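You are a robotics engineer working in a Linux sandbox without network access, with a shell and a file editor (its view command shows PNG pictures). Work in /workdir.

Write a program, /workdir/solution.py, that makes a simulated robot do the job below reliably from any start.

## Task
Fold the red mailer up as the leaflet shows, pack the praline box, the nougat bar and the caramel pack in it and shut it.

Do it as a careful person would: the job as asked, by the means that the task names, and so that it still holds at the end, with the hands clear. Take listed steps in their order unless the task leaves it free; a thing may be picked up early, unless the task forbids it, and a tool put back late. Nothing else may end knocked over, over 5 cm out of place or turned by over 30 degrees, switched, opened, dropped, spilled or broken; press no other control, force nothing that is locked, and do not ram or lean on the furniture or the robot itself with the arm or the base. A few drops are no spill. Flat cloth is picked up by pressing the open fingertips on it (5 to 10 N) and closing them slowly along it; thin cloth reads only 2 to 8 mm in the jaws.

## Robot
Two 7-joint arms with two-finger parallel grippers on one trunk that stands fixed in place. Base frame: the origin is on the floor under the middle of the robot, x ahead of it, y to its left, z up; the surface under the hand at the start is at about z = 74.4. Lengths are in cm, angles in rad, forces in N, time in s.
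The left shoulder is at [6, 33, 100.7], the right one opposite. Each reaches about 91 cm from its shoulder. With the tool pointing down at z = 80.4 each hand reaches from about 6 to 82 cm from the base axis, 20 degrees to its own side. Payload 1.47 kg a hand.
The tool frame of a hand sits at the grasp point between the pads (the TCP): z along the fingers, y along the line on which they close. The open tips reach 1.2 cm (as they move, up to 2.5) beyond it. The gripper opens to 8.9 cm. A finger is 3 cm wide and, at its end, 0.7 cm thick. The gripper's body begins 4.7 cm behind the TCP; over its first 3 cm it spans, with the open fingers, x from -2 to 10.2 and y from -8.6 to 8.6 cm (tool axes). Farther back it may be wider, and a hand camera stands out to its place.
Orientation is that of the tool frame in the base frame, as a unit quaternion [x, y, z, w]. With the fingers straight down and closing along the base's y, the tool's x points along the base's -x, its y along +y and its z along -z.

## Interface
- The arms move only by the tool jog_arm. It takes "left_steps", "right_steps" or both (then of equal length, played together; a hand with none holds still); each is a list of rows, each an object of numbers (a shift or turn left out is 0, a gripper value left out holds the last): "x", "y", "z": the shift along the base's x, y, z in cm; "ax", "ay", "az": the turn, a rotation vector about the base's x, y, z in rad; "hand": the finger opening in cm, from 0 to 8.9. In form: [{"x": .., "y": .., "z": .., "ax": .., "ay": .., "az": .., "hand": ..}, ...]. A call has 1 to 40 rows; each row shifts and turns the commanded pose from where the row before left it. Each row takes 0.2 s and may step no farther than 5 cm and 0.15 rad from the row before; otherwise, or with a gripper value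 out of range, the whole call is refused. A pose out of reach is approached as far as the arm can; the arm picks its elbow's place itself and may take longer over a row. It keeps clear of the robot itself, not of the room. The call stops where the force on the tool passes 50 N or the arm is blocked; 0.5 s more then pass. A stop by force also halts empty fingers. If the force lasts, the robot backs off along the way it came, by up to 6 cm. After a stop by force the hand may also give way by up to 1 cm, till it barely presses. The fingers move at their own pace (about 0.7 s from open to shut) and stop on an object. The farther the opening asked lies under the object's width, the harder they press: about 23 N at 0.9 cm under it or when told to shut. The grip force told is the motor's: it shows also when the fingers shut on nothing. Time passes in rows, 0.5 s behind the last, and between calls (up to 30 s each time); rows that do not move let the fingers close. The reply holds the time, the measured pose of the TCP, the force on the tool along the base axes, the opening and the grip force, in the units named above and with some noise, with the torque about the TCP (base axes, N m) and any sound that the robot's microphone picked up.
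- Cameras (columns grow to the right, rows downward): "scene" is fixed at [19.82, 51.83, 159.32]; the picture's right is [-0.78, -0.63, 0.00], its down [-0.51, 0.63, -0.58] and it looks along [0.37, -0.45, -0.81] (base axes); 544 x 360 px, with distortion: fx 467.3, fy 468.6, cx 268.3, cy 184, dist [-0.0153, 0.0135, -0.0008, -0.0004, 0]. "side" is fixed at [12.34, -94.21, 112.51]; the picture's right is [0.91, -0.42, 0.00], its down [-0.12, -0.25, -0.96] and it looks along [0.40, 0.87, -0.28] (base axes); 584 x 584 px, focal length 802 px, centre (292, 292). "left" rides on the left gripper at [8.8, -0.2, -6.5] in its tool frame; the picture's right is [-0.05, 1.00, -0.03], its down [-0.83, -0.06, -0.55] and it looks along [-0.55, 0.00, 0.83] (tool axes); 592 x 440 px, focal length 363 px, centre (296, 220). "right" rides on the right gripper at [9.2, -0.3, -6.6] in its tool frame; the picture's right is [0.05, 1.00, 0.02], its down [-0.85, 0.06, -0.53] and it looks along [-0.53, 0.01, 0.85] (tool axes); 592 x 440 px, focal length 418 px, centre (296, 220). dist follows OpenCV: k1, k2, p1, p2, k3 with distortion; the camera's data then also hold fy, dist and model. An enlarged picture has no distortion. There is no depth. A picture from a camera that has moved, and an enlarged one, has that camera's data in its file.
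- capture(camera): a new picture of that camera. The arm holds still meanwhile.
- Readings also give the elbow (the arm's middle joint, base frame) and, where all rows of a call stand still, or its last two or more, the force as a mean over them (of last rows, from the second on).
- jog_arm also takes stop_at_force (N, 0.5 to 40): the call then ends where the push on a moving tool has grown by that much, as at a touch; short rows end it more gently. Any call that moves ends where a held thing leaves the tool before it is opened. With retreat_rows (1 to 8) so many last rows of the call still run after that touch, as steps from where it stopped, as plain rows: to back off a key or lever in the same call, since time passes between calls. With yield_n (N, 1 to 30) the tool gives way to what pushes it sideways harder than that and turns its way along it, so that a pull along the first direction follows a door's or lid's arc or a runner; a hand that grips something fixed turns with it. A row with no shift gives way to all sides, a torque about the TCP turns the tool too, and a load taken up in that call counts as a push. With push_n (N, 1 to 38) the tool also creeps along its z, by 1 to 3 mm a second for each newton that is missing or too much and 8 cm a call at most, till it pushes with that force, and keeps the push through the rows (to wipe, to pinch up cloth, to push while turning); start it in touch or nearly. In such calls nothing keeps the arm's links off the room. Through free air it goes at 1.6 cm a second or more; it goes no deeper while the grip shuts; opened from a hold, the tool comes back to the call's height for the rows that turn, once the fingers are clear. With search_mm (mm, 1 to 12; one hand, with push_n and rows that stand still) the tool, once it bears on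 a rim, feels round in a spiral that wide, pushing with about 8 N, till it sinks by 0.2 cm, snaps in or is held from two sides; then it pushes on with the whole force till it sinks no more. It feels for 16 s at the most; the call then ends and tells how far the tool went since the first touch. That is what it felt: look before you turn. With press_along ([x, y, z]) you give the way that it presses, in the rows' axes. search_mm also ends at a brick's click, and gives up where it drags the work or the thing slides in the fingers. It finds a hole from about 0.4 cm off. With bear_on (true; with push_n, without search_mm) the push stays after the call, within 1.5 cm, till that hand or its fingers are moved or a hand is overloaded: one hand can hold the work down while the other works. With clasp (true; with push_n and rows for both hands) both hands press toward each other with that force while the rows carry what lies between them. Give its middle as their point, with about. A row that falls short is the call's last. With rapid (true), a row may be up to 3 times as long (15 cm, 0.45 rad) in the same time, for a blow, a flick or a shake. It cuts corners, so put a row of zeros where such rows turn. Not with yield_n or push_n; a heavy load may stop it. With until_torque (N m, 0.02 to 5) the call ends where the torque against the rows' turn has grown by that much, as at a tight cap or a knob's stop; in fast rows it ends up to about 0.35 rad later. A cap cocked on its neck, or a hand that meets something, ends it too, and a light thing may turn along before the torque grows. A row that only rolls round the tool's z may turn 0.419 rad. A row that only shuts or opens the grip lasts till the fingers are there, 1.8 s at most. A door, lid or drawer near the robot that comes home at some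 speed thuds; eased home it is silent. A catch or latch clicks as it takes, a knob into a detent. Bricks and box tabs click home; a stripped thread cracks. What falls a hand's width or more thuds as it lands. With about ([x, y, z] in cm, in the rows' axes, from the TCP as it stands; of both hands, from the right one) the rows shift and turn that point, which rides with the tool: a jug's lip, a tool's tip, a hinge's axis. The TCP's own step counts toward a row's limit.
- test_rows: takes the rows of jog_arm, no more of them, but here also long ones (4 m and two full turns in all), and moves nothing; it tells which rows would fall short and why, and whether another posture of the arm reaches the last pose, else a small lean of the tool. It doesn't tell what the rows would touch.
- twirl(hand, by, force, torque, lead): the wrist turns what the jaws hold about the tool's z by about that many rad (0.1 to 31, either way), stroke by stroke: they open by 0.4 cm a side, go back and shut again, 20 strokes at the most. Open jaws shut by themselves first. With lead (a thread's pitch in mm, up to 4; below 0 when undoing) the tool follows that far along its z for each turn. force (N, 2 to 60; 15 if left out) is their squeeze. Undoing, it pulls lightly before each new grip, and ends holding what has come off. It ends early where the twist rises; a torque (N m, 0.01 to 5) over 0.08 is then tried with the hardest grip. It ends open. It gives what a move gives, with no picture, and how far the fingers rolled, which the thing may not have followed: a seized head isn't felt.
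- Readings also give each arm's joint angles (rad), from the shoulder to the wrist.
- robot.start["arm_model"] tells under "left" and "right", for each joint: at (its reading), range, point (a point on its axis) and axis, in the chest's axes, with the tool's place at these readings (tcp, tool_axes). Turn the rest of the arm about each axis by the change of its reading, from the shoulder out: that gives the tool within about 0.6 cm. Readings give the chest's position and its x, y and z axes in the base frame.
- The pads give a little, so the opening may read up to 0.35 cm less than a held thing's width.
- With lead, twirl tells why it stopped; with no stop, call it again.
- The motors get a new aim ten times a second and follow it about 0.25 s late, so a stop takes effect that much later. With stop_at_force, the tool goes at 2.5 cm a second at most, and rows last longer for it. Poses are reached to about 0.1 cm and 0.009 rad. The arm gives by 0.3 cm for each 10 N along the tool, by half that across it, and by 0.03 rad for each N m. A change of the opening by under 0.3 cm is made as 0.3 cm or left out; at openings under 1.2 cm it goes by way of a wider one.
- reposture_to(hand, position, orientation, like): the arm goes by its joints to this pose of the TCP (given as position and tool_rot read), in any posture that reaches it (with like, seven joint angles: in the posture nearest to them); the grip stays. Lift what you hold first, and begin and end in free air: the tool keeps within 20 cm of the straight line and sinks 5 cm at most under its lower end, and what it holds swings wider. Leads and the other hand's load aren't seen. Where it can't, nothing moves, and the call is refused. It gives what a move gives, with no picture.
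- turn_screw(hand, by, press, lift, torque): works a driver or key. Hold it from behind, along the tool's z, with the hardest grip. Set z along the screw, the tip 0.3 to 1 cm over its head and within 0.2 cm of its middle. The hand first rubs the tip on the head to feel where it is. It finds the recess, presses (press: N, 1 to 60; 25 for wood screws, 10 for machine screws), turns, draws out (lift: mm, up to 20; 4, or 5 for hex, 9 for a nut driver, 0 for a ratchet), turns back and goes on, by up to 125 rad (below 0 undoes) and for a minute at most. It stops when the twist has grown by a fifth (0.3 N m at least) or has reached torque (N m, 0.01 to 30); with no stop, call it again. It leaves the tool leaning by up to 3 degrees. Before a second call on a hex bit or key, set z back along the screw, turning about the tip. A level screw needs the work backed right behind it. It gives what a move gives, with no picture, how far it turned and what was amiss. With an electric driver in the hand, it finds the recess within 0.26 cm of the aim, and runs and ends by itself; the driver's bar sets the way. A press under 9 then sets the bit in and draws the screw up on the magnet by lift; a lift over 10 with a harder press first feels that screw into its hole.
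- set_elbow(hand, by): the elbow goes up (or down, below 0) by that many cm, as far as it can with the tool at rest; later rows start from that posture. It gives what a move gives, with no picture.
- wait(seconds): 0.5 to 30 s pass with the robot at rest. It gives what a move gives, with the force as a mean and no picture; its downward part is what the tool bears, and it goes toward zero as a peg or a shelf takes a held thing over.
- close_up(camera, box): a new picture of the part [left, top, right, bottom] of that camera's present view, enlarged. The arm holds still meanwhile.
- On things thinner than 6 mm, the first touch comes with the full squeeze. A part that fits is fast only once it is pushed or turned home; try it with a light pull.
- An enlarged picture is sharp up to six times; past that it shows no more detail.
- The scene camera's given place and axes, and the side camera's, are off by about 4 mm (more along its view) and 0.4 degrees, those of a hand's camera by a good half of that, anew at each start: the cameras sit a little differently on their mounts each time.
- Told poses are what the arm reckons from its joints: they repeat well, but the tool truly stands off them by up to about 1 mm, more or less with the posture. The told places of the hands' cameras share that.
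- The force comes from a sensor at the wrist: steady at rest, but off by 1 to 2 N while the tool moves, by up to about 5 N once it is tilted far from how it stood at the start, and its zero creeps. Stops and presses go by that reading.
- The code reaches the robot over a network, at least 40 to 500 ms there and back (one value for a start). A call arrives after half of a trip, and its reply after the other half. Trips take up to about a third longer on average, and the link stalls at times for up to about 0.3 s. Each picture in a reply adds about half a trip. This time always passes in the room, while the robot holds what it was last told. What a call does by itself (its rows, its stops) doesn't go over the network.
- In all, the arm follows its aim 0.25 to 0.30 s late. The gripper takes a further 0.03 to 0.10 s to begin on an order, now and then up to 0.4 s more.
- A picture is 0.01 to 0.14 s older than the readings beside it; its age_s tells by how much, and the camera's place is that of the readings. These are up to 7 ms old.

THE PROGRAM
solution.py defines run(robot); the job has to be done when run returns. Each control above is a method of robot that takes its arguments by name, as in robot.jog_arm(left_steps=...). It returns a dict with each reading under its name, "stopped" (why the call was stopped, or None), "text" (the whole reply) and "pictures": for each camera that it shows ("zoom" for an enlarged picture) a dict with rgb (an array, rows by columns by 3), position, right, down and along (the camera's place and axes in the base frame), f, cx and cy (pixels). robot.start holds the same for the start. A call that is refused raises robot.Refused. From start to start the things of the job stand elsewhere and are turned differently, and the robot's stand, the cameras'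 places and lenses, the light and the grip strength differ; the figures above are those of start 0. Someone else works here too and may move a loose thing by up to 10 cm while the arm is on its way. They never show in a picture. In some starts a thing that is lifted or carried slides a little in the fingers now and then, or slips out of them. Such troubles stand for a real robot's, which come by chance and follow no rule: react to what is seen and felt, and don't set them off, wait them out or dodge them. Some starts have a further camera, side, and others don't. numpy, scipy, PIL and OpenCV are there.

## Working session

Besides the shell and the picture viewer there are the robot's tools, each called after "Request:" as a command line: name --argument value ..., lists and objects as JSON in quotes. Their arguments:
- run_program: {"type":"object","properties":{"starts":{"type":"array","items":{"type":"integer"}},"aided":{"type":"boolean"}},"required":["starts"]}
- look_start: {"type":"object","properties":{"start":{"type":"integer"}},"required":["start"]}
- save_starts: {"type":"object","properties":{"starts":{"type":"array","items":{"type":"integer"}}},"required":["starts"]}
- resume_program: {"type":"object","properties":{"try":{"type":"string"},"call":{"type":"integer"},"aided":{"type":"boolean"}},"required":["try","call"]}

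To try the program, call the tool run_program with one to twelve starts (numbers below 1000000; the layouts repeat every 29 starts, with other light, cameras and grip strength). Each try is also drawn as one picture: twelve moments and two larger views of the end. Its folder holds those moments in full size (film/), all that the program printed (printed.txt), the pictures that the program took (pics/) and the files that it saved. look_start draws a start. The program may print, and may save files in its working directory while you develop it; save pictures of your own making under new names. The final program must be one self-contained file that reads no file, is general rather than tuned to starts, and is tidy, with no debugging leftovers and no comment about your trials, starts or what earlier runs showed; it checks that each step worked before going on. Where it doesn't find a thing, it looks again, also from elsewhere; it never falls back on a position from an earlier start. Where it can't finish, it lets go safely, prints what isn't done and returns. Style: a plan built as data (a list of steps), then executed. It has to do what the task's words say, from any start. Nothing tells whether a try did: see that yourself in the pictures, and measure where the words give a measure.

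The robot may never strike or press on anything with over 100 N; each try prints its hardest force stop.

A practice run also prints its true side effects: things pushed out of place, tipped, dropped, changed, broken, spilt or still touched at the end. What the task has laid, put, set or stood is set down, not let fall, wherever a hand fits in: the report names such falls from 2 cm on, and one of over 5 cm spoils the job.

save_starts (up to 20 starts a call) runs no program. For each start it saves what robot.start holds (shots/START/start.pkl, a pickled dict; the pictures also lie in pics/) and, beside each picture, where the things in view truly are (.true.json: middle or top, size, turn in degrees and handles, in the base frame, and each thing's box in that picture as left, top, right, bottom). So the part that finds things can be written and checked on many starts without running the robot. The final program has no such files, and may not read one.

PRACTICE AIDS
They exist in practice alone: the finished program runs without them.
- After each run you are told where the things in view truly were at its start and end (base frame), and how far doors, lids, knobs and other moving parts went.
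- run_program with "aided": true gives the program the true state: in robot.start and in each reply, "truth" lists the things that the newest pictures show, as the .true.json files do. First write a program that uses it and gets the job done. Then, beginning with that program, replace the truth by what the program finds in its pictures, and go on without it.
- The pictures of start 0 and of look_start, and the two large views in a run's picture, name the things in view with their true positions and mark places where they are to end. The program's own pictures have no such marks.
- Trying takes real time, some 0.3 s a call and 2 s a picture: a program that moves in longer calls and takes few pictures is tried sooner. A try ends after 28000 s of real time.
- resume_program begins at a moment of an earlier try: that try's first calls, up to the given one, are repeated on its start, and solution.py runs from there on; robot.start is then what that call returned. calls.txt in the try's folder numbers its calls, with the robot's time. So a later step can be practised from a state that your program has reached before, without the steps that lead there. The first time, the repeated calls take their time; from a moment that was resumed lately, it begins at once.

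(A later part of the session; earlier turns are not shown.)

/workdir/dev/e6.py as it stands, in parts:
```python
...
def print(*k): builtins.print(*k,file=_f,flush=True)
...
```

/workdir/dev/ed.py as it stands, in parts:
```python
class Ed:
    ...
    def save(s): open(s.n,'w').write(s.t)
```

Request:
run_program --starts '[0,1,2,3,4,7,10,12]' --aided true

```text
start 0: the program ran to its end; ended at 456 s after 180 calls; force stops 1, the hardest at 50 N; side effects: sweets box is still touched; sweets box left inner is still touched; picture: runs/054_start0/film.png
truly, at the start (base frame, cm): red mailer middle [42.8, 3.3, 74.5], turned -87.0 degrees; praline box middle [51.5, -40.5, 75.2], turned -27.0 degrees; red mailer inside top [43.2, 3.3, 74.7], turned -87.0 degrees; nougat bar middle [48.7, -27.8, 75.1], turned -26.0 degrees; caramel pack middle [35.9, -27.1, 75.2], turned 119.0 degrees; red mailer front wall middle [33.5, 2.8, 74.5], turned to 0.0 degrees (shut 90.0, open 0.0); red mailer left front ear middle [32.9, 14.4, 74.5], turned to -0.0 degrees (shut 90.0, open 0.0); red mailer left outer wall middle [42.1, 16.1, 74.5], turned to -0.0 degrees (shut 90.0, open 0.0); red mailer back wall middle [52.1, 3.8, 74.5], turned to -0.0 degrees (shut 90.0, open 0.0); red mailer right front ear middle [34.2, -8.8, 74.5], turned to -0.0 degrees (shut 90.0, open 0.0); red mailer right outer wall middle [43.5, -9.5, 74.5], turned to -0.0 degrees (shut 90.0, open 0.0); red mailer left wall top middle [41.9, 19.9, 74.5], turned to 0.0 degrees (shut 90.0, open 0.0); red mailer left back ear middle [51.4, 15.4, 74.5], turned to 0.0 degrees (shut 90.0, open 0.0); red mailer right wall top middle [43.7, -13.3, 74.5], turned to 0.0 degrees (shut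 90.0, open 0.0); red mailer right back ear middle [52.6, -7.8, 74.5], turned to 0.0 degrees (shut 90.0, open 0.0); red mailer left inner wall middle [41.7, 23.6, 74.5], turned to 0.0 degrees (shut 90.0, open 0.0)
truly, at the end (base frame, cm): red mailer middle [43.4, 4.0, 74.5], turned -88.0 degrees; praline box middle [51.5, -40.5, 75.2], turned -27.0 degrees; red mailer inside top [43.8, 4.0, 74.7], turned -88.0 degrees; nougat bar middle [48.7, -27.8, 75.1], turned -26.0 degrees; caramel pack middle [35.9, -27.1, 75.2], turned 119.0 degrees; red mailer left inner wall middle [42.8, 19.2, 83.5], turned to 24.8 degrees (shut 90.0, open 0.0); red mailer left wall top middle [42.9, 18.1, 80.0], turned to 2.0 degrees (shut 90.0, open 0.0); red mailer right front ear middle [38.9, -5.0, 78.6], turned to 93.1 degrees (shut 90.0, open 0.0); red mailer right back ear middle [49.4, -5.5, 78.7], turned to 74.2 degrees (shut 90.0, open 0.0); red mailer front wall middle [36.1, 3.7, 77.7], turned to 66.9 degrees (shut 90.0, open 0.0); red mailer back wall middle [51.2, 4.3, 77.4], turned to 55.8 degrees (shut 90.0, open 0.0); red mailer right outer wall middle [43.8, -8.8, 74.6], turned to 0.6 degrees (shut 90.0, open 0.0); red mailer left outer wall middle [42.9, 15.6, 77.1], turned to 48.3 degrees (shut 90.0, open 0.0); red mailer left front ear middle [38.3, 12.7, 78.6], turned to 93.6 degrees (shut 90.0, open 0.0); red mailer left back ear middle [48.6, 13.3, 78.8], turned to 87.9 degrees (shut 90.0, open 0.0); red mailer right wall top middle [44.0, -12.6, 74.6], turned to 1.0 degrees (shut 90.0, open 0.0)
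truly, parts that move: red mailer front wall turns from 90 (shut) to 0 (open) degrees: 0 at the start, 0 to 132.7 on the way, 66.9 at the end; red mailer left front ear turns from 90 (shut) to 0 (open) degrees: -0 at the start, -0 to 157.7 on the way, 93.6 at the end; red mailer left outer wall turns from 90 (shut) to 0 (open) degrees: -0 at the start, -5 to 87.2 on the way, 48.3 at the end; red mailer back wall turns from 90 (shut) to 0 (open) degrees: -0 at the start, -0.1 to 132.4 on the way, 55.8 at the end; red mailer right front ear turns from 90 (shut) to 0 (open) degrees: -0 at the start, -1.8 to 155.9 on the way, 93.1 at the end; red mailer right outer wall turns from 90 (shut) to 0 (open) degrees: -0 at the start, -0 to 3.3 on the way, 0.6 at the end; red mailer left wall top turns from 90 (shut) to 0 (open) degrees: 0 at the start, -1.4 to 10.7 on the way, 2 at the end; red mailer left back ear turns from 90 (shut) to 0 (open) degrees: 0 at the start, 0 to 156.3 on the way, 87.9 at the end
raise the left side wall stopped in row 1 (right hand): the force on the tool passed its limit 
STOP raise the left side wall Trouble('stopped in row 1 (right hand): the force on the tool passed its limit at 50 N (the readings are from after the stop); the commanded pose is now the measured one')

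start 1: the program ran to its end; ended at 93 s after 54 calls; force stops 0; side effects: sweets box front is still touched; picture: runs/054_start1/film.png
truly, at the start (base frame, cm): red mailer middle [34.1, 10.9, 74.7], turned -120.0 degrees; praline box middle [35.2, -31.4, 75.3], turned 97.0 degrees; red mailer inside top [34.4, 10.7, 74.8], turned -120.0 degrees; nougat bar middle [24.6, -20.0, 75.4], turned 69.0 degrees; caramel pack middle [48.3, -24.3, 75.3], turned 127.0 degrees; red mailer back wall middle [42.2, 6.2, 74.7], turned to -0.0 degrees (shut 90.0, open 0.0); red mailer left back ear middle [47.9, 16.3, 74.7], turned to 0.0 degrees (shut 90.0, open 0.0); red mailer lid middle [50.1, 1.5, 74.7], turned to -0.0 degrees (shut 90.0, open 0.0); red mailer left lid wing middle [55.5, 10.8, 74.7], turned to 0.0 degrees (shut 90.0, open 0.0); red mailer left outer wall middle [40.6, 21.9, 74.7], turned to -0.0 degrees (shut 90.0, open 0.0); red mailer right lid wing middle [44.6, -7.8, 74.7], turned to 0.0 degrees (shut 90.0, open 0.0); red mailer left wall top middle [42.5, 25.2, 74.7], turned to 0.0 degrees (shut 90.0, open 0.0); red mailer right back ear middle [36.1, -3.8, 74.7], turned to 0.0 degrees (shut 90.0, open 0.0); red mailer left inner wall middle [44.4, 28.4, 74.7], turned to 0.0 degrees (shut 90.0, open 0.0); red mailer tuck flap middle [57.7, -3.0, 74.7], turned to -0.0 degrees (shut 90.0, open 0.0); red mailer front wall middle [26.1, 15.6, 74.7], turned to 0.0 degrees (shut 90.0, open 0.0)
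truly, at the end (base frame, cm): red mailer middle [34.3, 11.0, 74.9], turned -120.0 degrees; praline box middle [35.2, -31.4, 75.3], turned 97.0 degrees; red mailer inside top [34.7, 10.8, 75.1], turned -120.0 degrees; nougat bar middle [24.6, -20.0, 75.4], turned 69.0 degrees; caramel pack middle [48.3, -24.3, 75.3], turned 127.0 degrees; red mailer front wall middle [29.6, 13.6, 78.4], turned to 97.3 degrees (shut 90.0, open 0.0); red mailer right front ear middle [23.8, 3.6, 78.2], turned to 0.0 degrees (shut 90.0, open 0.0); red mailer right outer wall middle [28.0, -0.1, 74.8], turned to 0.6 degrees (shut 90.0, open 0.0); red mailer right inner wall middle [24.2, -6.6, 74.8], turned to -0.0 degrees (shut 90.0, open 0.0); red mailer right back ear middle [36.5, -3.7, 74.7], turned to 0.7 degrees (shut 90.0, open 0.0); red mailer back wall middle [42.5, 6.3, 74.8], turned to 1.0 degrees (shut 90.0, open 0.0); red mailer left front ear middle [36.5, 22.6, 78.3], turned to 35.2 degrees (shut 90.0, open 0.0); red mailer left outer wall middle [40.7, 22.1, 74.9], turned to -2.7 degrees (shut 90.0, open 0.0); red mailer left back ear middle [48.1, 16.5, 75.0], turned to 0.3 degrees (shut 90.0, open 0.0); red mailer left wall top middle [42.6, 25.4, 74.8], turned to 1.4 degrees (shut 90.0, open 0.0); red mailer right lid wing middle [45.1, -7.6, 74.7], turned to 0.7 degrees (shut 90.0, open 0.0)
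truly, parts that move: red mailer back wall turns from 90 (shut) to 0 (open) degrees: -0 at the start, -0 to 1 on the way, 1 at the end; red mailer left back ear turns from 90 (shut) to 0 (open) degrees: 0 at the start, 0 to 0.3 on the way, 0.3 at the end; red mailer lid turns from 90 (shut) to 0 (open) degrees: -0 at the start, -0 to -0 on the way, -0 at the end; red mailer left lid wing turns from 90 (shut) to 0 (open) degrees: 0 at the start, 0 to 0.1 on the way, 0.1 at the end; red mailer left outer wall turns from 90 (shut) to 0 (open) degrees: -0 at the start, -2.7 to 0.3 on the way, -2.7 at the end; red mailer right lid wing turns from 90 (shut) to 0 (open) degrees: 0 at the start, 0 to 0.7 on the way, 0.7 at the end; red mailer left wall top turns from 90 (shut) to 0 (open) degrees: 0 at the start, 0 to 1.4 on the way, 1.4 at the end; red mailer right back ear turns from 90 (shut) to 0 (open) degrees: 0 at the start, 0 to 0.7 on the way, 0.7 at the end
raise the front wall a pose is out of reach
STOP raise the front wall Trouble('a pose is out of reach')

start 2: the program ran to its end; ended at 628 s after 259 calls; force stops 0; side effects: sweets box left side is still touched; sweets box left roll is still touched; picture: runs/054_start2/film.png
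truly, at the start (base frame, cm): red mailer middle [40.9, 18.4, 74.5], turned -90.0 degrees; praline box middle [37.1, -18.7, 75.1], turned 132.0 degrees; red mailer inside top [41.3, 18.4, 74.6], turned -90.0 degrees; nougat bar middle [48.2, -23.3, 75.1], turned -150.0 degrees; caramel pack middle [63.7, -15.8, 75.1], turned 79.0 degrees; red mailer back wall middle [50.2, 18.4, 74.5], turned to -0.0 degrees (shut 90.0, open 0.0); red mailer front wall middle [31.5, 18.4, 74.5], turned to 0.0 degrees (shut 90.0, open 0.0); red mailer left outer wall middle [40.9, 31.2, 74.5], turned to -0.0 degrees (shut 90.0, open 0.0); red mailer left back ear middle [50.1, 30.0, 74.5], turned to 0.0 degrees (shut 90.0, open 0.0); red mailer right outer wall middle [40.8, 5.6, 74.5], turned to -0.0 degrees (shut 90.0, open 0.0); red mailer left front ear middle [31.7, 30.0, 74.5], turned to -0.0 degrees (shut 90.0, open 0.0); red mailer left wall top middle [40.9, 35.0, 74.5], turned to 0.0 degrees (shut 90.0, open 0.0); red mailer right back ear middle [50.1, 6.7, 74.5], turned to 0.0 degrees (shut 90.0, open 0.0); red mailer right front ear middle [31.6, 6.8, 74.5], turned to -0.0 degrees (shut 90.0, open 0.0); red mailer lid middle [59.4, 18.3, 74.5], turned to -0.0 degrees (shut 90.0, open 0.0); red mailer right wall top middle [40.8, 1.8, 74.5], turned to 0.0 degrees (shut 90.0, open 0.0)
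truly, at the end (base frame, cm): red mailer middle [41.3, 19.5, 74.5], turned -91.0 degrees; praline box middle [37.1, -18.7, 75.1], turned 132.0 degrees; red mailer inside top [41.7, 19.5, 74.6], turned -91.0 degrees; nougat bar middle [48.2, -23.3, 75.1], turned -150.0 degrees; caramel pack middle [63.7, -15.8, 75.1], turned 79.0 degrees; red mailer left wall top middle [41.5, 28.5, 81.4], turned to 90.8 degrees (shut 90.0, open 0.0); red mailer right wall top middle [41.1, 10.5, 81.4], turned to 92.8 degrees (shut 90.0, open 0.0); red mailer right lid wing middle [47.3, 8.6, 87.1], turned to -1.4 degrees (shut 90.0, open 0.0); red mailer left outer wall middle [41.5, 28.8, 78.0], turned to 89.6 degrees (shut 90.0, open 0.0); red mailer left inner wall middle [41.4, 28.1, 78.0], turned to 88.6 degrees (shut 90.0, open 0.0); red mailer left front ear middle [38.2, 28.6, 77.8], turned to 89.5 degrees (shut 90.0, open 0.0); red mailer right outer wall middle [41.1, 10.1, 78.0], turned to 89.6 degrees (shut 90.0, open 0.0); red mailer right inner wall middle [41.1, 10.9, 78.0], turned to 86.6 degrees (shut 90.0, open 0.0); red mailer right back ear middle [44.4, 10.4, 77.8], turned to 89.5 degrees (shut 90.0, open 0.0); red mailer left back ear middle [44.7, 28.4, 77.8], turned to 89.5 degrees (shut 90.0, open 0.0); red mailer left lid wing middle [47.6, 30.1, 87.1], turned to 0.0 degrees (shut 90.0, open 0.0)
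truly, parts that move: red mailer back wall turns from 90 (shut) to 0 (open) degrees: -0 at the start, -0.1 to 132.4 on the way, 87.9 at the end; red mailer front wall turns from 90 (shut) to 0 (open) degrees: 0 at the start, 0 to 133 on the way, 90.9 at the end; red mailer left outer wall turns from 90 (shut) to 0 (open) degrees: -0 at the start, -5.3 to 90.5 on the way, 89.6 at the end; red mailer left back ear turns from 90 (shut) to 0 (open) degrees: 0 at the start, 0 to 153.7 on the way, 89.5 at the end; red mailer right outer wall turns from 90 (shut) to 0 (open) degrees: -0 at the start, -0 to 90.5 on the way, 89.6 at the end; red mailer left front ear turns from 90 (shut) to 0 (open) degrees: -0 at the start, -0 to 156.8 on the way, 89.5 at the end; red mailer left wall top turns from 90 (shut) to 0 (open) degrees: 0 at the start, -0.9 to 91.9 on the way, 90.8 at the end; red mailer right back ear turns from 90 (shut) to 0 (open) degrees: 0 at the start, -2.8 to 153.5 on the way, 89.5 at the end
roll the right inner wall in the tabs did not click home
STOP roll the right inner wall in Trouble('the tabs did not click home')

start 3: the program ran to its end; ended at 483 s after 182 calls; force stops 1, the hardest at 50 N; side effects: sweets box is still touched; sweets box left inner is still touched; picture: runs/054_start3/film.png
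truly, at the start (base frame, cm): red mailer middle [49.6, 13.0, 73.8], turned -78.0 degrees; praline box middle [60.7, -12.6, 74.5], turned -121.0 degrees; red mailer inside top [50.0, 13.0, 74.0], turned -78.0 degrees; nougat bar middle [59.7, -27.4, 74.5], turned 31.0 degrees; caramel pack middle [37.2, -17.5, 74.4], turned 102.0 degrees; red mailer front wall middle [40.5, 11.0, 73.8], turned to 0.0 degrees (shut 90.0, open 0.0); red mailer left front ear middle [38.1, 22.3, 73.8], turned to -0.0 degrees (shut 90.0, open 0.0); red mailer right front ear middle [43.1, -0.4, 73.8], turned to -0.0 degrees (shut 90.0, open 0.0); red mailer left outer wall middle [46.9, 25.5, 73.8], turned to -0.0 degrees (shut 90.0, open 0.0); red mailer right outer wall middle [52.4, 0.5, 73.8], turned to -0.0 degrees (shut 90.0, open 0.0); red mailer back wall middle [58.8, 15.0, 73.8], turned to -0.0 degrees (shut 90.0, open 0.0); red mailer left wall top middle [46.0, 29.2, 73.8], turned to -0.0 degrees (shut 90.0, open 0.0); red mailer right wall top middle [53.2, -3.2, 73.8], turned to 0.0 degrees (shut 90.0, open 0.0); red mailer left back ear middle [56.1, 26.3, 73.8], turned to 0.0 degrees (shut 90.0, open 0.0); red mailer right back ear middle [61.1, 3.6, 73.8], turned to 0.0 degrees (shut 90.0, open 0.0); red mailer left inner wall middle [45.2, 32.8, 73.8], turned to -0.0 degrees (shut 90.0, open 0.0)
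truly, at the end (base frame, cm): red mailer middle [50.0, 13.6, 73.8], turned -79.0 degrees; praline box middle [60.7, -12.6, 74.5], turned -121.0 degrees; red mailer inside top [50.4, 13.7, 74.0], turned -79.0 degrees; nougat bar middle [59.7, -27.4, 74.5], turned 31.0 degrees; caramel pack middle [37.2, -17.5, 74.4], turned 102.0 degrees; red mailer left inner wall middle [47.0, 28.4, 82.9], turned to 23.6 degrees (shut 90.0, open 0.0); red mailer left wall top middle [47.2, 27.4, 79.3], turned to 2.2 degrees (shut 90.0, open 0.0); red mailer right front ear middle [47.1, 4.0, 77.9], turned to 93.1 degrees (shut 90.0, open 0.0); red mailer right back ear middle [57.2, 5.1, 78.0], turned to 74.3 degrees (shut 90.0, open 0.0); red mailer front wall middle [42.9, 12.2, 77.0], turned to 67.1 degrees (shut 90.0, open 0.0); red mailer back wall middle [57.5, 15.1, 76.8], turned to 59.8 degrees (shut 90.0, open 0.0); red mailer right outer wall middle [52.5, 1.1, 73.9], turned to 0.6 degrees (shut 90.0, open 0.0); red mailer left outer wall middle [47.7, 25.0, 76.5], turned to 49.4 degrees (shut 90.0, open 0.0); red mailer left back ear middle [53.4, 23.5, 78.0], turned to 88.2 degrees (shut 90.0, open 0.0); red mailer left front ear middle [43.6, 21.3, 77.9], turned to 93.2 degrees (shut 90.0, open 0.0); red mailer left lid wing middle [59.9, 26.6, 84.8], turned to 0.0 degrees (shut 90.0, open 0.0)
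truly, parts that move: red mailer front wall turns from 90 (shut) to 0 (open) degrees: 0 at the start, 0 to 132.7 on the way, 67.1 at the end; red mailer left front ear turns from 90 (shut) to 0 (open) degrees: -0 at the start, -0 to 156.6 on the way, 93.2 at the end; red mailer right front ear turns from 90 (shut) to 0 (open) degrees: -0 at the start, -1.7 to 156.3 on the way, 93.1 at the end; red mailer left outer wall turns from 90 (shut) to 0 (open) degrees: -0 at the start, -4 to 87.7 on the way, 49.4 at the end; red mailer right outer wall turns from 90 (shut) to 0 (open) degrees: -0 at the start, -0 to 3.5 on the way, 0.6 at the end; red mailer back wall turns from 90 (shut) to 0 (open) degrees: -0 at the start, -0.1 to 132.5 on the way, 59.8 at the end; red mailer left wall top turns from 90 (shut) to 0 (open) degrees: -0 at the start, -1.1 to 10.7 on the way, 2.2 at the end; red mailer right wall top turns from 90 (shut) to 0 (open) degrees: 0 at the start, 0 to 1.3 on the way, 1.1 at the end
raise the left side wall stopped in row 1 (right hand): the force on the tool passed its limit 
STOP raise the left side wall Trouble('stopped in row 1 (right hand): the force on the tool passed its limit at 50 N (the readings are from after the stop); the commanded pose is now the measured one')

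start 4: the program ran to its end; ended at 411 s after 176 calls; force stops 0; side effects: sweets box is still touched; picture: runs/054_start4/film.png
truly, at the start (base frame, cm): red mailer middle [56.7, 24.1, 74.5], turned -137.0 degrees; praline box middle [46.6, -4.7, 75.2], turned 89.0 degrees; red mailer inside top [57.0, 23.8, 74.7], turned -137.0 degrees; nougat bar middle [72.8, -9.4, 75.1], turned -125.0 degrees; caramel pack middle [54.9, -19.4, 75.1], turned 171.0 degrees; red mailer right inner wall middle [41.9, 10.1, 74.5], turned to 0.0 degrees (shut 90.0, open 0.0); red mailer right front ear middle [41.9, 22.8, 74.5], turned to -0.0 degrees (shut 90.0, open 0.0); red mailer right lid wing middle [61.6, 3.2, 74.5], turned to 0.0 degrees (shut 90.0, open 0.0); red mailer right outer wall middle [47.4, 15.3, 74.5], turned to -0.0 degrees (shut 90.0, open 0.0); red mailer right back ear middle [54.5, 9.4, 74.5], turned to 0.0 degrees (shut 90.0, open 0.0); red mailer right wall top middle [44.6, 12.7, 74.5], turned to 0.0 degrees (shut 90.0, open 0.0); red mailer front wall middle [50.3, 30.9, 74.5], turned to 0.0 degrees (shut 90.0, open 0.0); red mailer back wall middle [63.1, 17.3, 74.5], turned to -0.0 degrees (shut 90.0, open 0.0); red mailer lid middle [69.4, 10.6, 74.5], turned to -0.0 degrees (shut 90.0, open 0.0); red mailer left front ear middle [58.8, 38.8, 74.5], turned to -0.0 degrees (shut 90.0, open 0.0); red mailer tuck flap middle [75.5, 4.2, 74.5], turned to -0.0 degrees (shut 90.0, open 0.0)
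truly, at the end (base frame, cm): red mailer middle [54.1, 21.5, 74.5], turned -114.0 degrees; praline box middle [46.9, -7.6, 75.2], turned 81.0 degrees; red mailer inside top [54.4, 21.3, 74.7], turned -114.0 degrees; nougat bar middle [72.8, -9.4, 75.1], turned -125.0 degrees; caramel pack middle [54.9, -19.4, 75.1], turned 171.0 degrees; red mailer right front ear middle [46.0, 15.4, 78.7], turned to 93.0 degrees (shut 90.0, open 0.0); red mailer right back ear middle [55.2, 10.3, 78.7], turned to 73.8 degrees (shut 90.0, open 0.0); red mailer front wall middle [47.3, 24.5, 77.6], turned to 64.5 degrees (shut 90.0, open 0.0); red mailer back wall middle [61.2, 18.3, 77.4], turned to 56.4 degrees (shut 90.0, open 0.0); red mailer right outer wall middle [48.9, 9.8, 74.5], turned to 0.3 degrees (shut 90.0, open 0.0); red mailer left lid wing middle [70.2, 26.1, 85.1], turned to 0.1 degrees (shut 90.0, open 0.0); red mailer right wall top middle [47.3, 6.3, 74.6], turned to 1.1 degrees (shut 90.0, open 0.0); red mailer left back ear middle [65.2, 29.1, 77.7], turned to 17.4 degrees (shut 90.0, open 0.0); red mailer lid middle [65.8, 16.2, 85.1], turned to 0.0 degrees (shut 90.0, open 0.0); red mailer right lid wing middle [61.4, 6.4, 85.1], turned to 1.4 degrees (shut 90.0, open 0.0); red mailer left front ear middle [52.7, 34.7, 77.8], turned to 16.5 degrees (shut 90.0, open 0.0)
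truly, parts that move: red mailer right inner wall turns from 90 (shut) to 0 (open) degrees: 0 at the start, 0 to 0.5 on the way, 0.5 at the end; red mailer right front ear turns from 90 (shut) to 0 (open) degrees: -0 at the start, -2.2 to 156.2 on the way, 93 at the end; red mailer right lid wing turns from 90 (shut) to 0 (open) degrees: 0 at the start, 0 to 1.6 on the way, 1.4 at the end; red mailer right outer wall turns from 90 (shut) to 0 (open) degrees: -0 at the start, -0 to 2.3 on the way, 0.3 at the end; red mailer right back ear turns from 90 (shut) to 0 (open) degrees: 0 at the start, -2.8 to 153.8 on the way, 73.8 at the end; red mailer right wall top turns from 90 (shut) to 0 (open) degrees: 0 at the start, 0 to 1.2 on the way, 1.1 at the end; red mailer front wall turns from 90 (shut) to 0 (open) degrees: 0 at the start, 0 to 132.3 on the way, 64.5 at the end; red mailer back wall turns from 90 (shut) to 0 (open) degrees: -0 at the start, -0.1 to 132 on the way, 56.4 at the end
fold the left back ear in a pose is out of reach
STOP fold the left back ear in Trouble('a pose is out of reach')

start 7: the program ran to its end; ended at 614 s after 256 calls; force stops 1, the hardest at 58 N; side effects: sweets box is still touched; sweets box right inner is still touched; picture: runs/054_start7/film.png
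truly, at the start (base frame, cm): red mailer middle [48.7, 26.7, 73.2], turned -82.0 degrees; praline box middle [47.1, -16.4, 74.0], turned -89.0 degrees; red mailer inside top [49.1, 26.7, 73.4], turned -82.0 degrees; nougat bar middle [62.8, 4.1, 73.9], turned 7.0 degrees; caramel pack middle [73.6, -7.8, 73.9], turned 136.0 degrees; red mailer front wall middle [39.5, 25.4, 73.2], turned to 0.0 degrees (shut 90.0, open 0.0); red mailer back wall middle [58.0, 28.0, 73.2], turned to -0.0 degrees (shut 90.0, open 0.0); red mailer left outer wall middle [47.0, 39.4, 73.2], turned to -0.0 degrees (shut 90.0, open 0.0); red mailer right outer wall middle [50.5, 14.0, 73.2], turned to -0.0 degrees (shut 90.0, open 0.0); red mailer left front ear middle [38.0, 36.9, 73.2], turned to -0.0 degrees (shut 90.0, open 0.0); red mailer right front ear middle [41.2, 13.9, 73.2], turned to -0.0 degrees (shut 90.0, open 0.0); red mailer left back ear middle [56.3, 39.5, 73.2], turned to 0.0 degrees (shut 90.0, open 0.0); red mailer right back ear middle [59.5, 16.4, 73.2], turned to 0.0 degrees (shut 90.0, open 0.0); red mailer left wall top middle [46.4, 43.1, 73.2], turned to 0.0 degrees (shut 90.0, open 0.0); red mailer right wall top middle [51.0, 10.2, 73.2], turned to 0.0 degrees (shut 90.0, open 0.0); red mailer left inner wall middle [45.9, 46.8, 73.2], turned to 0.0 degrees (shut 90.0, open 0.0)
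truly, at the end (base frame, cm): red mailer middle [49.5, 24.4, 73.2], turned -82.0 degrees; praline box middle [47.1, -16.4, 74.0], turned -89.0 degrees; red mailer inside top [49.9, 24.4, 73.4], turned -82.0 degrees; nougat bar middle [63.4, 4.2, 73.9], turned 6.0 degrees; caramel pack middle [73.6, -7.8, 73.9], turned 136.0 degrees; red mailer right inner wall middle [51.5, 9.6, 82.4], turned to 20.9 degrees (shut 90.0, open 0.0); red mailer front wall middle [43.7, 23.6, 76.7], turned to 90.7 degrees (shut 90.0, open 0.0); red mailer back wall middle [55.4, 25.2, 76.7], turned to 88.3 degrees (shut 90.0, open 0.0); red mailer right wall top middle [51.3, 10.6, 78.9], turned to 3.9 degrees (shut 90.0, open 0.0); red mailer right lid wing middle [57.3, 14.6, 85.9], turned to -1.5 degrees (shut 90.0, open 0.0); red mailer left inner wall middle [48.3, 32.9, 76.9], turned to 100.0 degrees (shut 90.0, open 0.0); red mailer left outer wall middle [48.2, 33.6, 76.7], turned to 89.7 degrees (shut 90.0, open 0.0); red mailer left front ear middle [45.1, 32.9, 76.5], turned to 89.5 degrees (shut 90.0, open 0.0); red mailer left back ear middle [51.6, 33.8, 76.6], turned to 89.5 degrees (shut 90.0, open 0.0); red mailer left wall top middle [48.3, 33.3, 80.2], turned to 79.4 degrees (shut 90.0, open 0.0); red mailer right outer wall middle [51.0, 13.0, 75.9], turned to 50.8 degrees (shut 90.0, open 0.0)
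truly, parts that move: red mailer front wall turns from 90 (shut) to 0 (open) degrees: 0 at the start, 0 to 132.9 on the way, 90.7 at the end; red mailer back wall turns from 90 (shut) to 0 (open) degrees: -0 at the start, -0.1 to 132.3 on the way, 88.3 at the end; red mailer left outer wall turns from 90 (shut) to 0 (open) degrees: -0 at the start, -4.4 to 90.5 on the way, 89.7 at the end; red mailer right outer wall turns from 90 (shut) to 0 (open) degrees: -0 at the start, -0 to 85.4 on the way, 50.8 at the end; red mailer left front ear turns from 90 (shut) to 0 (open) degrees: -0 at the start, -0 to 156.9 on the way, 89.5 at the end; red mailer right front ear turns from 90 (shut) to 0 (open) degrees: -0 at the start, -1.7 to 157.3 on the way, 92.8 at the end; red mailer left back ear turns from 90 (shut) to 0 (open) degrees: 0 at the start, 0 to 154.4 on the way, 89.5 at the end; red mailer right back ear turns from 90 (shut) to 0 (open) degrees: 0 at the start, -2.8 to 154.5 on the way, 86.8 at the end
raise the right side wall stopped in row 1 (left hand): the force on the tool passed its limit a
STOP raise the right side wall Trouble('stopped in row 1 (left hand): the force on the tool passed its limit at 58 N (the readings are from after the stop); the commanded pose is now the measured one')

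start 10: the program ran to its end; ended at 502 s after 216 calls; force stops 0; side effects: sweets box right front ear is still touched; sweets box right back ear is still touched; sweets box left side is still touched; sweets box left inner is still touched; sweets box right dust is still touched; picture: runs/054_start10/film.png
truly, at the start (base frame, cm): red mailer middle [37.6, 21.8, 73.4], turned -87.0 degrees; praline box middle [36.0, -10.8, 74.1], turned -85.0 degrees; red mailer inside top [38.0, 21.8, 73.5], turned -87.0 degrees; nougat bar middle [60.9, 0.9, 74.0], turned 125.0 degrees; caramel pack middle [45.7, -7.6, 74.1], turned 80.0 degrees; red mailer left back ear middle [46.3, 33.8, 73.4], turned to 0.0 degrees (shut 90.0, open 0.0); red mailer left lid wing middle [55.6, 33.4, 73.4], turned to 0.0 degrees (shut 90.0, open 0.0); red mailer left outer wall middle [37.0, 34.6, 73.4], turned to -0.0 degrees (shut 90.0, open 0.0); red mailer back wall middle [47.0, 22.2, 73.4], turned to -0.0 degrees (shut 90.0, open 0.0); red mailer left wall top middle [36.8, 38.3, 73.4], turned to 0.0 degrees (shut 90.0, open 0.0); red mailer lid middle [56.1, 22.7, 73.4], turned to -0.0 degrees (shut 90.0, open 0.0); red mailer left inner wall middle [36.6, 42.1, 73.4], turned to 0.0 degrees (shut 90.0, open 0.0); red mailer tuck flap middle [64.9, 23.1, 73.4], turned to -0.0 degrees (shut 90.0, open 0.0); red mailer left front ear middle [27.8, 33.0, 73.4], turned to -0.0 degrees (shut 90.0, open 0.0); red mailer right inner wall middle [38.6, 1.5, 73.4], turned to 0.0 degrees (shut 90.0, open 0.0); red mailer right wall top middle [38.4, 5.2, 73.4], turned to 0.0 degrees (shut 90.0, open 0.0)
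truly, at the end (base frame, cm): red mailer middle [38.1, 22.4, 73.7], turned -88.0 degrees; praline box middle [36.0, -10.8, 74.1], turned -85.0 degrees; red mailer inside top [38.5, 22.5, 73.9], turned -88.0 degrees; nougat bar middle [60.9, 0.9, 74.0], turned 125.0 degrees; caramel pack middle [45.7, -7.6, 74.1], turned 80.0 degrees; red mailer left inner wall middle [37.8, 30.9, 77.8], turned to 120.2 degrees (shut 90.0, open 0.0); red mailer left outer wall middle [37.8, 31.6, 77.5], turned to 90.4 degrees (shut 90.0, open 0.0); red mailer left back ear middle [41.2, 31.4, 77.4], turned to 90.0 degrees (shut 90.0, open 0.0); red mailer left wall top middle [37.8, 31.2, 81.1], turned to 58.2 degrees (shut 90.0, open 0.0); red mailer left front ear middle [34.5, 31.2, 77.4], turned to 90.0 degrees (shut 90.0, open 0.0); red mailer right back ear middle [41.9, 13.3, 76.8], turned to 86.8 degrees (shut 90.0, open 0.0); red mailer right front ear middle [35.1, 13.4, 76.7], turned to 93.9 degrees (shut 90.0, open 0.0); red mailer right lid wing middle [45.4, 11.5, 85.9], turned to -1.6 degrees (shut 90.0, open 0.0); red mailer right outer wall middle [38.6, 9.7, 73.4], turned to 2.0 degrees (shut 90.0, open 0.0); red mailer back wall middle [44.2, 22.5, 77.2], turned to 87.5 degrees (shut 90.0, open 0.0); red mailer left lid wing middle [44.4, 33.0, 86.7], turned to 1.2 degrees (shut 90.0, open 0.0)
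truly, parts that move: red mailer left back ear turns from 90 (shut) to 0 (open) degrees: 0 at the start, 0 to 155 on the way, 90 at the end; red mailer left lid wing turns from 90 (shut) to 0 (open) degrees: 0 at the start, 0 to 1.4 on the way, 1.2 at the end; red mailer left outer wall turns from 90 (shut) to 0 (open) degrees: -0 at the start, -0 to 90.4 on the way, 90.4 at the end; red mailer back wall turns from 90 (shut) to 0 (open) degrees: -0 at the start, -0.1 to 132.3 on the way, 87.5 at the end; red mailer left wall top turns from 90 (shut) to 0 (open) degrees: 0 at the start, -0.8 to 58.2 on the way, 58.2 at the end; red mailer lid turns from 90 (shut) to 0 (open) degrees: -0 at the start, -3 to 0.2 on the way, -2.9 at the end; red mailer left inner wall turns from 90 (shut) to 0 (open) degrees: 0 at the start, 0 to 127.8 on the way, 120.2 at the end; red mailer tuck flap turns from 90 (shut) to 0 (open) degrees: -0 at the start, -0 to -0 on the way, -0 at the end
roll the left inner wall in stopped in row 1 (left hand): the arm was blocked (arm near the robot'
STOP roll the left inner wall in Trouble("stopped in row 1 (left hand): the arm was blocked (arm near the robot's body); the commanded pose is now the measured one")

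start 12: the program ran to its end; ended at 558 s after 215 calls; force stops 0; side effects: sweets box right front ear is still touched; sweets box right back ear is still touched; sweets box left side is still touched; sweets box left inner is still touched; sweets box right dust is still touched; picture: runs/054_start12/film.png
truly, at the start (base frame, cm): red mailer middle [34.3, 18.2, 74.8], turned -87.0 degrees; praline box middle [51.4, -15.2, 75.5], turned 44.0 degrees; red mailer inside top [34.7, 18.2, 75.0], turned -87.0 degrees; nougat bar middle [37.4, -12.7, 75.4], turned 76.0 degrees; caramel pack middle [50.8, -0.5, 75.4], turned -3.0 degrees; red mailer left back ear middle [42.9, 30.2, 74.8], turned to 0.0 degrees (shut 90.0, open 0.0); red mailer left lid wing middle [52.3, 29.9, 74.8], turned to 0.0 degrees (shut 90.0, open 0.0); red mailer back wall middle [43.6, 18.6, 74.8], turned to -0.0 degrees (shut 90.0, open 0.0); red mailer lid middle [52.8, 19.1, 74.8], turned to -0.0 degrees (shut 90.0, open 0.0); red mailer left outer wall middle [33.7, 31.0, 74.8], turned to -0.0 degrees (shut 90.0, open 0.0); red mailer left wall top middle [33.5, 34.7, 74.8], turned to 0.0 degrees (shut 90.0, open 0.0); red mailer left inner wall middle [33.3, 38.5, 74.8], turned to 0.0 degrees (shut 90.0, open 0.0); red mailer tuck flap middle [61.6, 19.5, 74.8], turned to -0.0 degrees (shut 90.0, open 0.0); red mailer left front ear middle [24.5, 29.3, 74.8], turned to -0.0 degrees (shut 90.0, open 0.0); red mailer right back ear middle [44.1, 7.0, 74.8], turned to 0.0 degrees (shut 90.0, open 0.0); red mailer right lid wing middle [53.4, 8.3, 74.8], turned to 0.0 degrees (shut 90.0, open 0.0)
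truly, at the end (base frame, cm): red mailer middle [34.9, 18.7, 74.8], turned -89.0 degrees; praline box middle [51.4, -15.2, 75.5], turned 44.0 degrees; red mailer inside top [35.3, 18.7, 75.0], turned -89.0 degrees; nougat bar middle [37.4, -12.7, 75.4], turned 76.0 degrees; caramel pack middle [50.8, -0.5, 75.4], turned -3.0 degrees; red mailer left inner wall middle [34.7, 27.3, 78.7], turned to 121.0 degrees (shut 90.0, open 0.0); red mailer left outer wall middle [34.7, 28.0, 78.3], turned to 90.4 degrees (shut 90.0, open 0.0); red mailer left back ear middle [38.1, 27.7, 78.2], turned to 90.0 degrees (shut 90.0, open 0.0); red mailer left wall top middle [34.7, 27.6, 81.9], turned to 56.6 degrees (shut 90.0, open 0.0); red mailer left front ear middle [31.5, 27.6, 78.1], turned to 90.0 degrees (shut 90.0, open 0.0); red mailer right back ear middle [38.6, 9.5, 78.2], turned to 84.9 degrees (shut 90.0, open 0.0); red mailer right front ear middle [32.0, 9.7, 78.1], turned to 92.8 degrees (shut 90.0, open 0.0); red mailer right lid wing middle [42.0, 8.1, 87.4], turned to -1.5 degrees (shut 90.0, open 0.0); red mailer right outer wall middle [35.2, 5.9, 74.8], turned to -0.0 degrees (shut 90.0, open 0.0); red mailer back wall middle [41.0, 18.8, 78.3], turned to 87.4 degrees (shut 90.0, open 0.0); red mailer left lid wing middle [41.3, 29.6, 87.4], turned to 1.2 degrees (shut 90.0, open 0.0)
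truly, parts that move: red mailer left back ear turns from 90 (shut) to 0 (open) degrees: 0 at the start, 0 to 154.8 on the way, 90 at the end; red mailer left lid wing turns from 90 (shut) to 0 (open) degrees: 0 at the start, 0 to 1.4 on the way, 1.2 at the end; red mailer back wall turns from 90 (shut) to 0 (open) degrees: -0 at the start, -0.1 to 132 on the way, 87.4 at the end; red mailer lid turns from 90 (shut) to 0 (open) degrees: -0 at the start, -2.1 to 0.1 on the way, -1.9 at the end; red mailer left outer wall turns from 90 (shut) to 0 (open) degrees: -0 at the start, -0 to 90.5 on the way, 90.4 at the end; red mailer left wall top turns from 90 (shut) to 0 (open) degrees: 0 at the start, -2.3 to 56.6 on the way, 56.6 at the end; red mailer left inner wall turns from 90 (shut) to 0 (open) degrees: 0 at the start, 0 to 129.9 on the way, 121 at the end; red mailer tuck flap turns from 90 (shut) to 0 (open) degrees: -0 at the start, -0 to -0 on the way, -0 at the end
roll the left inner wall in stopped in row 1 (left hand): the arm was blocked (arm near the robot'
STOP roll the left inner wall in Trouble("stopped in row 1 (left hand): the arm was blocked (arm near the robot's body); the commanded pose is now the measured one")
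```

```bash
cd /workdir; t(){ echo "#### $1"; grep -v -E "left the tool;|way 0.30 0 |TROUBLE" runs/054_start$1/log.txt | sed -E 's/\(the readings.*//; s/; the commanded.*//' | cut -c1-${3:-150} | tail -$2; }; t 0 4; t 1 4 220; t 2 12 110; t 4 3 220; t 7 15 110; t 10 5; t 12 4; grep -A4 "bring it" runs/054_start4/log.txt | cut -c1-150; grep -h -A1 "way 0.30 <" runs/054_start[47]/log.txt | cut -c1-250
```

```text
#### 0
  taken l F[-0.8 -7.3  1.3] w0.28 [0.  0.  0.1] 0/0 BW=55 FW=67 LBE=75 LIW=47 LOW=8 LWT=9 RBE=74
  88 l F[ 0.3  1.6 -6.7] w0.32 [0.1 0.2 0.7] 0/3 BW=55 FW=67 LIW=11 RBE=74 ROW=3
   ! 178 jog_arm ['stops so far: 1, the hardest at 50 N', 'stopped in row 1 (right hand): the force on the tool passed its limit at 50 N 
 [0.192, -0.101, 0.176, 2.475, 0.119, 0.74, 0.319] [0.424, 0.358, 0.267, 2.297, 0.59, 0.325, 1.66]
#### 1
  up l F[-2.4 -1.1  4.4] w0.33 [-0.1 -0.1  0.2] 0/0 FW=61 LFE=64
  both r F[-0.2 -0.5  1.4] w0.33 l F[-0.2  0.2  2.3] w0.33 [0.  0.  0.3] -1/0 FW=60 LFE=64
   ! 52 jog_arm ["right hand out of reach, approached as far as the arm can: row 9 (row 9: the arm would meet the robot's body; short by 0.6 cm and 0.105 rad)"]
 [0.07, -0.356, -0.012, 2.145, -0.005, 1.353, 1.107] [-0.367, -1.799, 1.684, 2.667, 2.416, 1.407, 2.251]
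#### 2
  88 r F[-0.2 -4.  -6.8] w0.32 [ 0.  -0.2  0.7] 1/3 RIW=12
== roll the right inner wall in 231 574
  rolled r F[1.2 5.2 3.1] w1.53 [-0.3 -0.   0.2] -1/0 RIW=130 RWT=39
  press 4.11 r F[0.8 0.3 6.2] w1.12 [-0.3 -0.   0.2] -1/0 RIW=122 RWT=56
  press 3.93 r F[-0.9 -2.4 11.8] w1.20 [-0.3 -0.   0.2] -1/0 RIW=119 RWT=61
  press 3.71 r F[-2.8 -3.5 11.5] w1.16 [-0.3 -0.   0.2] -1/0 RIW=100 RWT=81
  press 3.63 r F[ -6.8 -12.8  27.2] w1.25 [-0.3 -0.   0.2] 0/0 
  press 3.57 r F[ -7.4 -15.2  28.8] w1.40 [-0.3 -0.   0.2] 0/0 
  press 3.56 r F[-10.  -18.3  35.7] w1.40 [-0.3 -0.   0.2] 0/0 
  press 3.53 r F[-10.5 -18.7  37.2] w1.40 [-0.3  0.1  0.2] 0/0 
  press 3.57 r F[-10.4 -15.2  38.8] w1.36 [-0.2  0.1  0.2] 0/0 
 [-0.126, -0.134, 0.009, 2.641, 0.588, 0.768, 0.988] [0.806, 0.37, 0.133, 1.981, -0.517, 0.663, -1.827]
#### 4
  tight left -0.09  [0.  0.  0.1] 0/0 BW=56 FW=64 LBE=17 LFE=16 RBE=74
   ! 174 jog_arm ['left hand out of reach, approached as far as the arm can: row 5 (row 5: the arm is stretched; short by 3.9 cm and 0.0 rad)']
 [-0.208, 1.173, 0.18, 0.377, 0.22, 1.997, 1.145] [0.782, 0.796, 0.044, 1.597, 0.222, 0.403, 2.608]
#### 7
  rolled l F[ 0.1 -2.3  5.8] w1.40 [0.  0.  0.1] 0/0 LIW=128 LWT=44
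  press 4.62 l F[-0.8  0.2 10.7] w0.92 [0.  0.  0.1] 0/0 LIW=120 LWT=59
  press 4.40 l F[-0.9  0.2  8.2] w1.24 [0.  0.  0.1] 0/0 LIW=120 LWT=60
   ! 224 jog_arm ['heard: click, click']
  press 3.64 l F[-5.8 -2.3 24.8] w1.32 [0.  0.  0.1] 0/0 LIW=100 LWT=80
== raise the right side wall 226 546
  look  [ 0.1 -0.   0.1] 0/0 LIW=100 LWT=79
  level 0.40 r F[-0.5  0.3  0.7] w8.60 [0.  0.  0.1] 0/0 LIW=100 LWT=79
  bite 0.20 r F[0.  0.  0.6] w8.60 [0.  0.  0.1] 0/0 LIW=100 LWT=79
  bite 0.72 r F[-2.3 -6.3  1.6] w8.72 [0.  0.  0.1] 0/0 LIW=100 LWT=79
  top r F[-3.3 -4.7  7.1] w8.80 [0.  0.1 0.1] 0/0 LIW=100 RIW=53 RWT=13
  taken r F[2.3 8.3 0.6] w0.32 [0.  0.  0.1] 0/0 LIW=100 LWT=79 RIW=44 ROW=8 RWT=12
  88 r F[-2.2 -4.4 -6.4] w0.32 [ 0.1 -0.1  0.7] 1/3 LIW=100 LWT=79 RIW=10
   ! 254 jog_arm ['stops so far: 1, the hardest at 58 N', 'stopped in row 1 (left hand): the force on the tool
 [-0.012, 0.276, 0.096, 2.398, 0.721, 0.483, 1.141] [0.635, 0.637, 0.157, 1.497, -0.044, 0.967, 0.641]
#### 10
  press 5.03 l F[-0.  -0.6 -1.8] w1.12 [-0.1  0.2  0.7] 0/3 LIW=120 LWT=57 ROW=3
   ! 213 jog_arm ["left hand out of reach, approached as far as the arm can: row 1 (row 1: the arm would meet the robot's body; short by 0.0 cm and 0.
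  press 4.70 l F[ 1.   0.5 -0.3] w1.08 [-0.1  0.2  0.5] 0/2 LIW=120 LWT=58
   ! 214 jog_arm ["left hand out of reach, approached as far as the arm can: row 1 (row 1: the arm would meet the robot's body; short by 0.0 cm and 0.
 [-0.826, -0.134, 1.093, 2.964, 0.492, -0.051, 2.95] [0.967, 0.478, -0.019, 1.874, 0.04, 0.749, 2.578]
#### 12
   ! 212 jog_arm ["left hand out of reach, approached as far as the arm can: row 1 (row 1: the arm would meet the robot's body; short by 0.0 cm and 0.
  press 4.08 l F[-0.9 -0.1  4.7] w1.20 [-0.1  0.2  0.1] 0/0 LIW=122 LWT=56 RBE=85
   ! 213 jog_arm ["left hand out of reach, approached as far as the arm can: row 1 (row 1: the arm would meet the robot's body; short by 0.0 cm and 0.
 [-0.326, -0.258, 0.782, 3.037, 0.581, 0.026, 3.044] [0.946, 0.314, 0.016, 2.084, 0.021, 0.71, 2.62]
== bring it within reach 18 25
  tight right 0.30  [0.  0.  0.1] 0/0 
  look  [-0.   0.1  0.1] 0/0 
  way 0.30 <<run_path>.Frame object at 0x7f9f7a709f10>  [0.  0.  0.1] 0/0 
   ! 26 jog_arm ['stopped in row 3 (right hand): the held thing left the tool; the commanded pose is now the measured one']
  way 0.30 <<run_path>.Frame object at 0x7f9f7a709f10>  [0.  0.  0.1] 0/0 
   ! 26 jog_arm ['stopped in row 3 (right hand): the held thing left the tool; the commanded pose is now the measured one']
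--
  way 0.30 <<run_path>.Frame object at 0x7fba061fae50>  [0.  0.  0.1] 0/0 
   ! 27 jog_arm ['stopped in row 3 (right hand): the held thing left the tool; the commanded pose is now the measured one']
```

```bash
cd /workdir; python3 - <<'E'
import glob
from PIL import Image
fs=[]
for s in (10,12,1):
    fs+=[f for f in sorted(glob.glob(f'runs/054_start{s}/pics/*.png'))[-2:] if 'scene' in f or 'side' in f]
ims=[Image.open(f).convert('RGB') for f in fs]; ims=[i.resize((int(i.width*340/i.height),340)) for i in ims]
M=Image.new('RGB',(sum(i.width for i in ims),340)); x=0
for i in ims: M.paste(i,(x,0)); x+=i.width
M.save('/tmp/m.png'); print(fs)
E
grep -E "reach|blocked|rolled" runs/054_start1[02]/log.txt | cut -c14-230 | head -12
```

```text
['runs/054_start10/pics/256_side.png', 'runs/054_start10/pics/257_scene.png', 'runs/054_start12/pics/256_side.png', 'runs/054_start12/pics/257_scene.png', 'runs/054_start1/pics/068_side.png', 'runs/054_start1/pics/069_scene.png']
t10/log.txt:== bring it within reach 19 26
t10/log.txt:  rolled l F[-0.2 -3.7  4.4] w1.37 [-0.1  0.1  0.2] 0/0 LIW=128 LWT=44
t10/log.txt:   ! 213 jog_arm ["left hand out of reach, approached as far as the arm can: row 1 (row 1: the arm would meet the robot's body; short by 0.0 cm and 0.035 rad)"]
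t10/log.txt:   ! 214 jog_arm ["left hand out of reach, approached as far as the arm can: row 1 (row 1: the arm would meet the robot's body; short by 0.0 cm and 0.0 rad)", 'stops so far: 1', "stopped in row 1 (left han
t10/log.txt:  TROUBLE stopped in row 1 (left hand): the arm was blocked (arm near the robot's body); the commanded pose is now the measured one l F[ 0.1 -0.2 -0.6] w1.08 r F[-0.8 -0.4  5.6] w3.44 [-0.1  0.1  0.5] 0/2 
t12/log.txt:== bring it within reach 19 32
t12/log.txt:  rolled l F[-0.1 -5.3  2.5] w1.60 [-0.1  0.2  0.1] 0/0 LIW=130 LWT=39 RBE=85
t12/log.txt:   ! 212 jog_arm ["left hand out of reach, approached as far as the arm can: row 1 (row 1: the arm would meet the robot's body; short by 0.0 cm and 0.052 rad)"]
t12/log.txt:   ! 213 jog_arm ["left hand out of reach, approached as far as the arm can: row 1 (row 1: the arm would meet the robot's body; short by 0.0 cm and 0.0 rad)", 'stops so far: 1', "stopped in row 1 (left han
t12/log.txt:  TROUBLE stopped in row 1 (left hand): the arm was blocked (arm near the robot's body); the commanded pose is now the measured one l F[-0.3 -1.   1.4] w1.15 r F[-0.4 -0.7  6.6] w3.53 [-0.1  0.2  0.1] 0/0 
```

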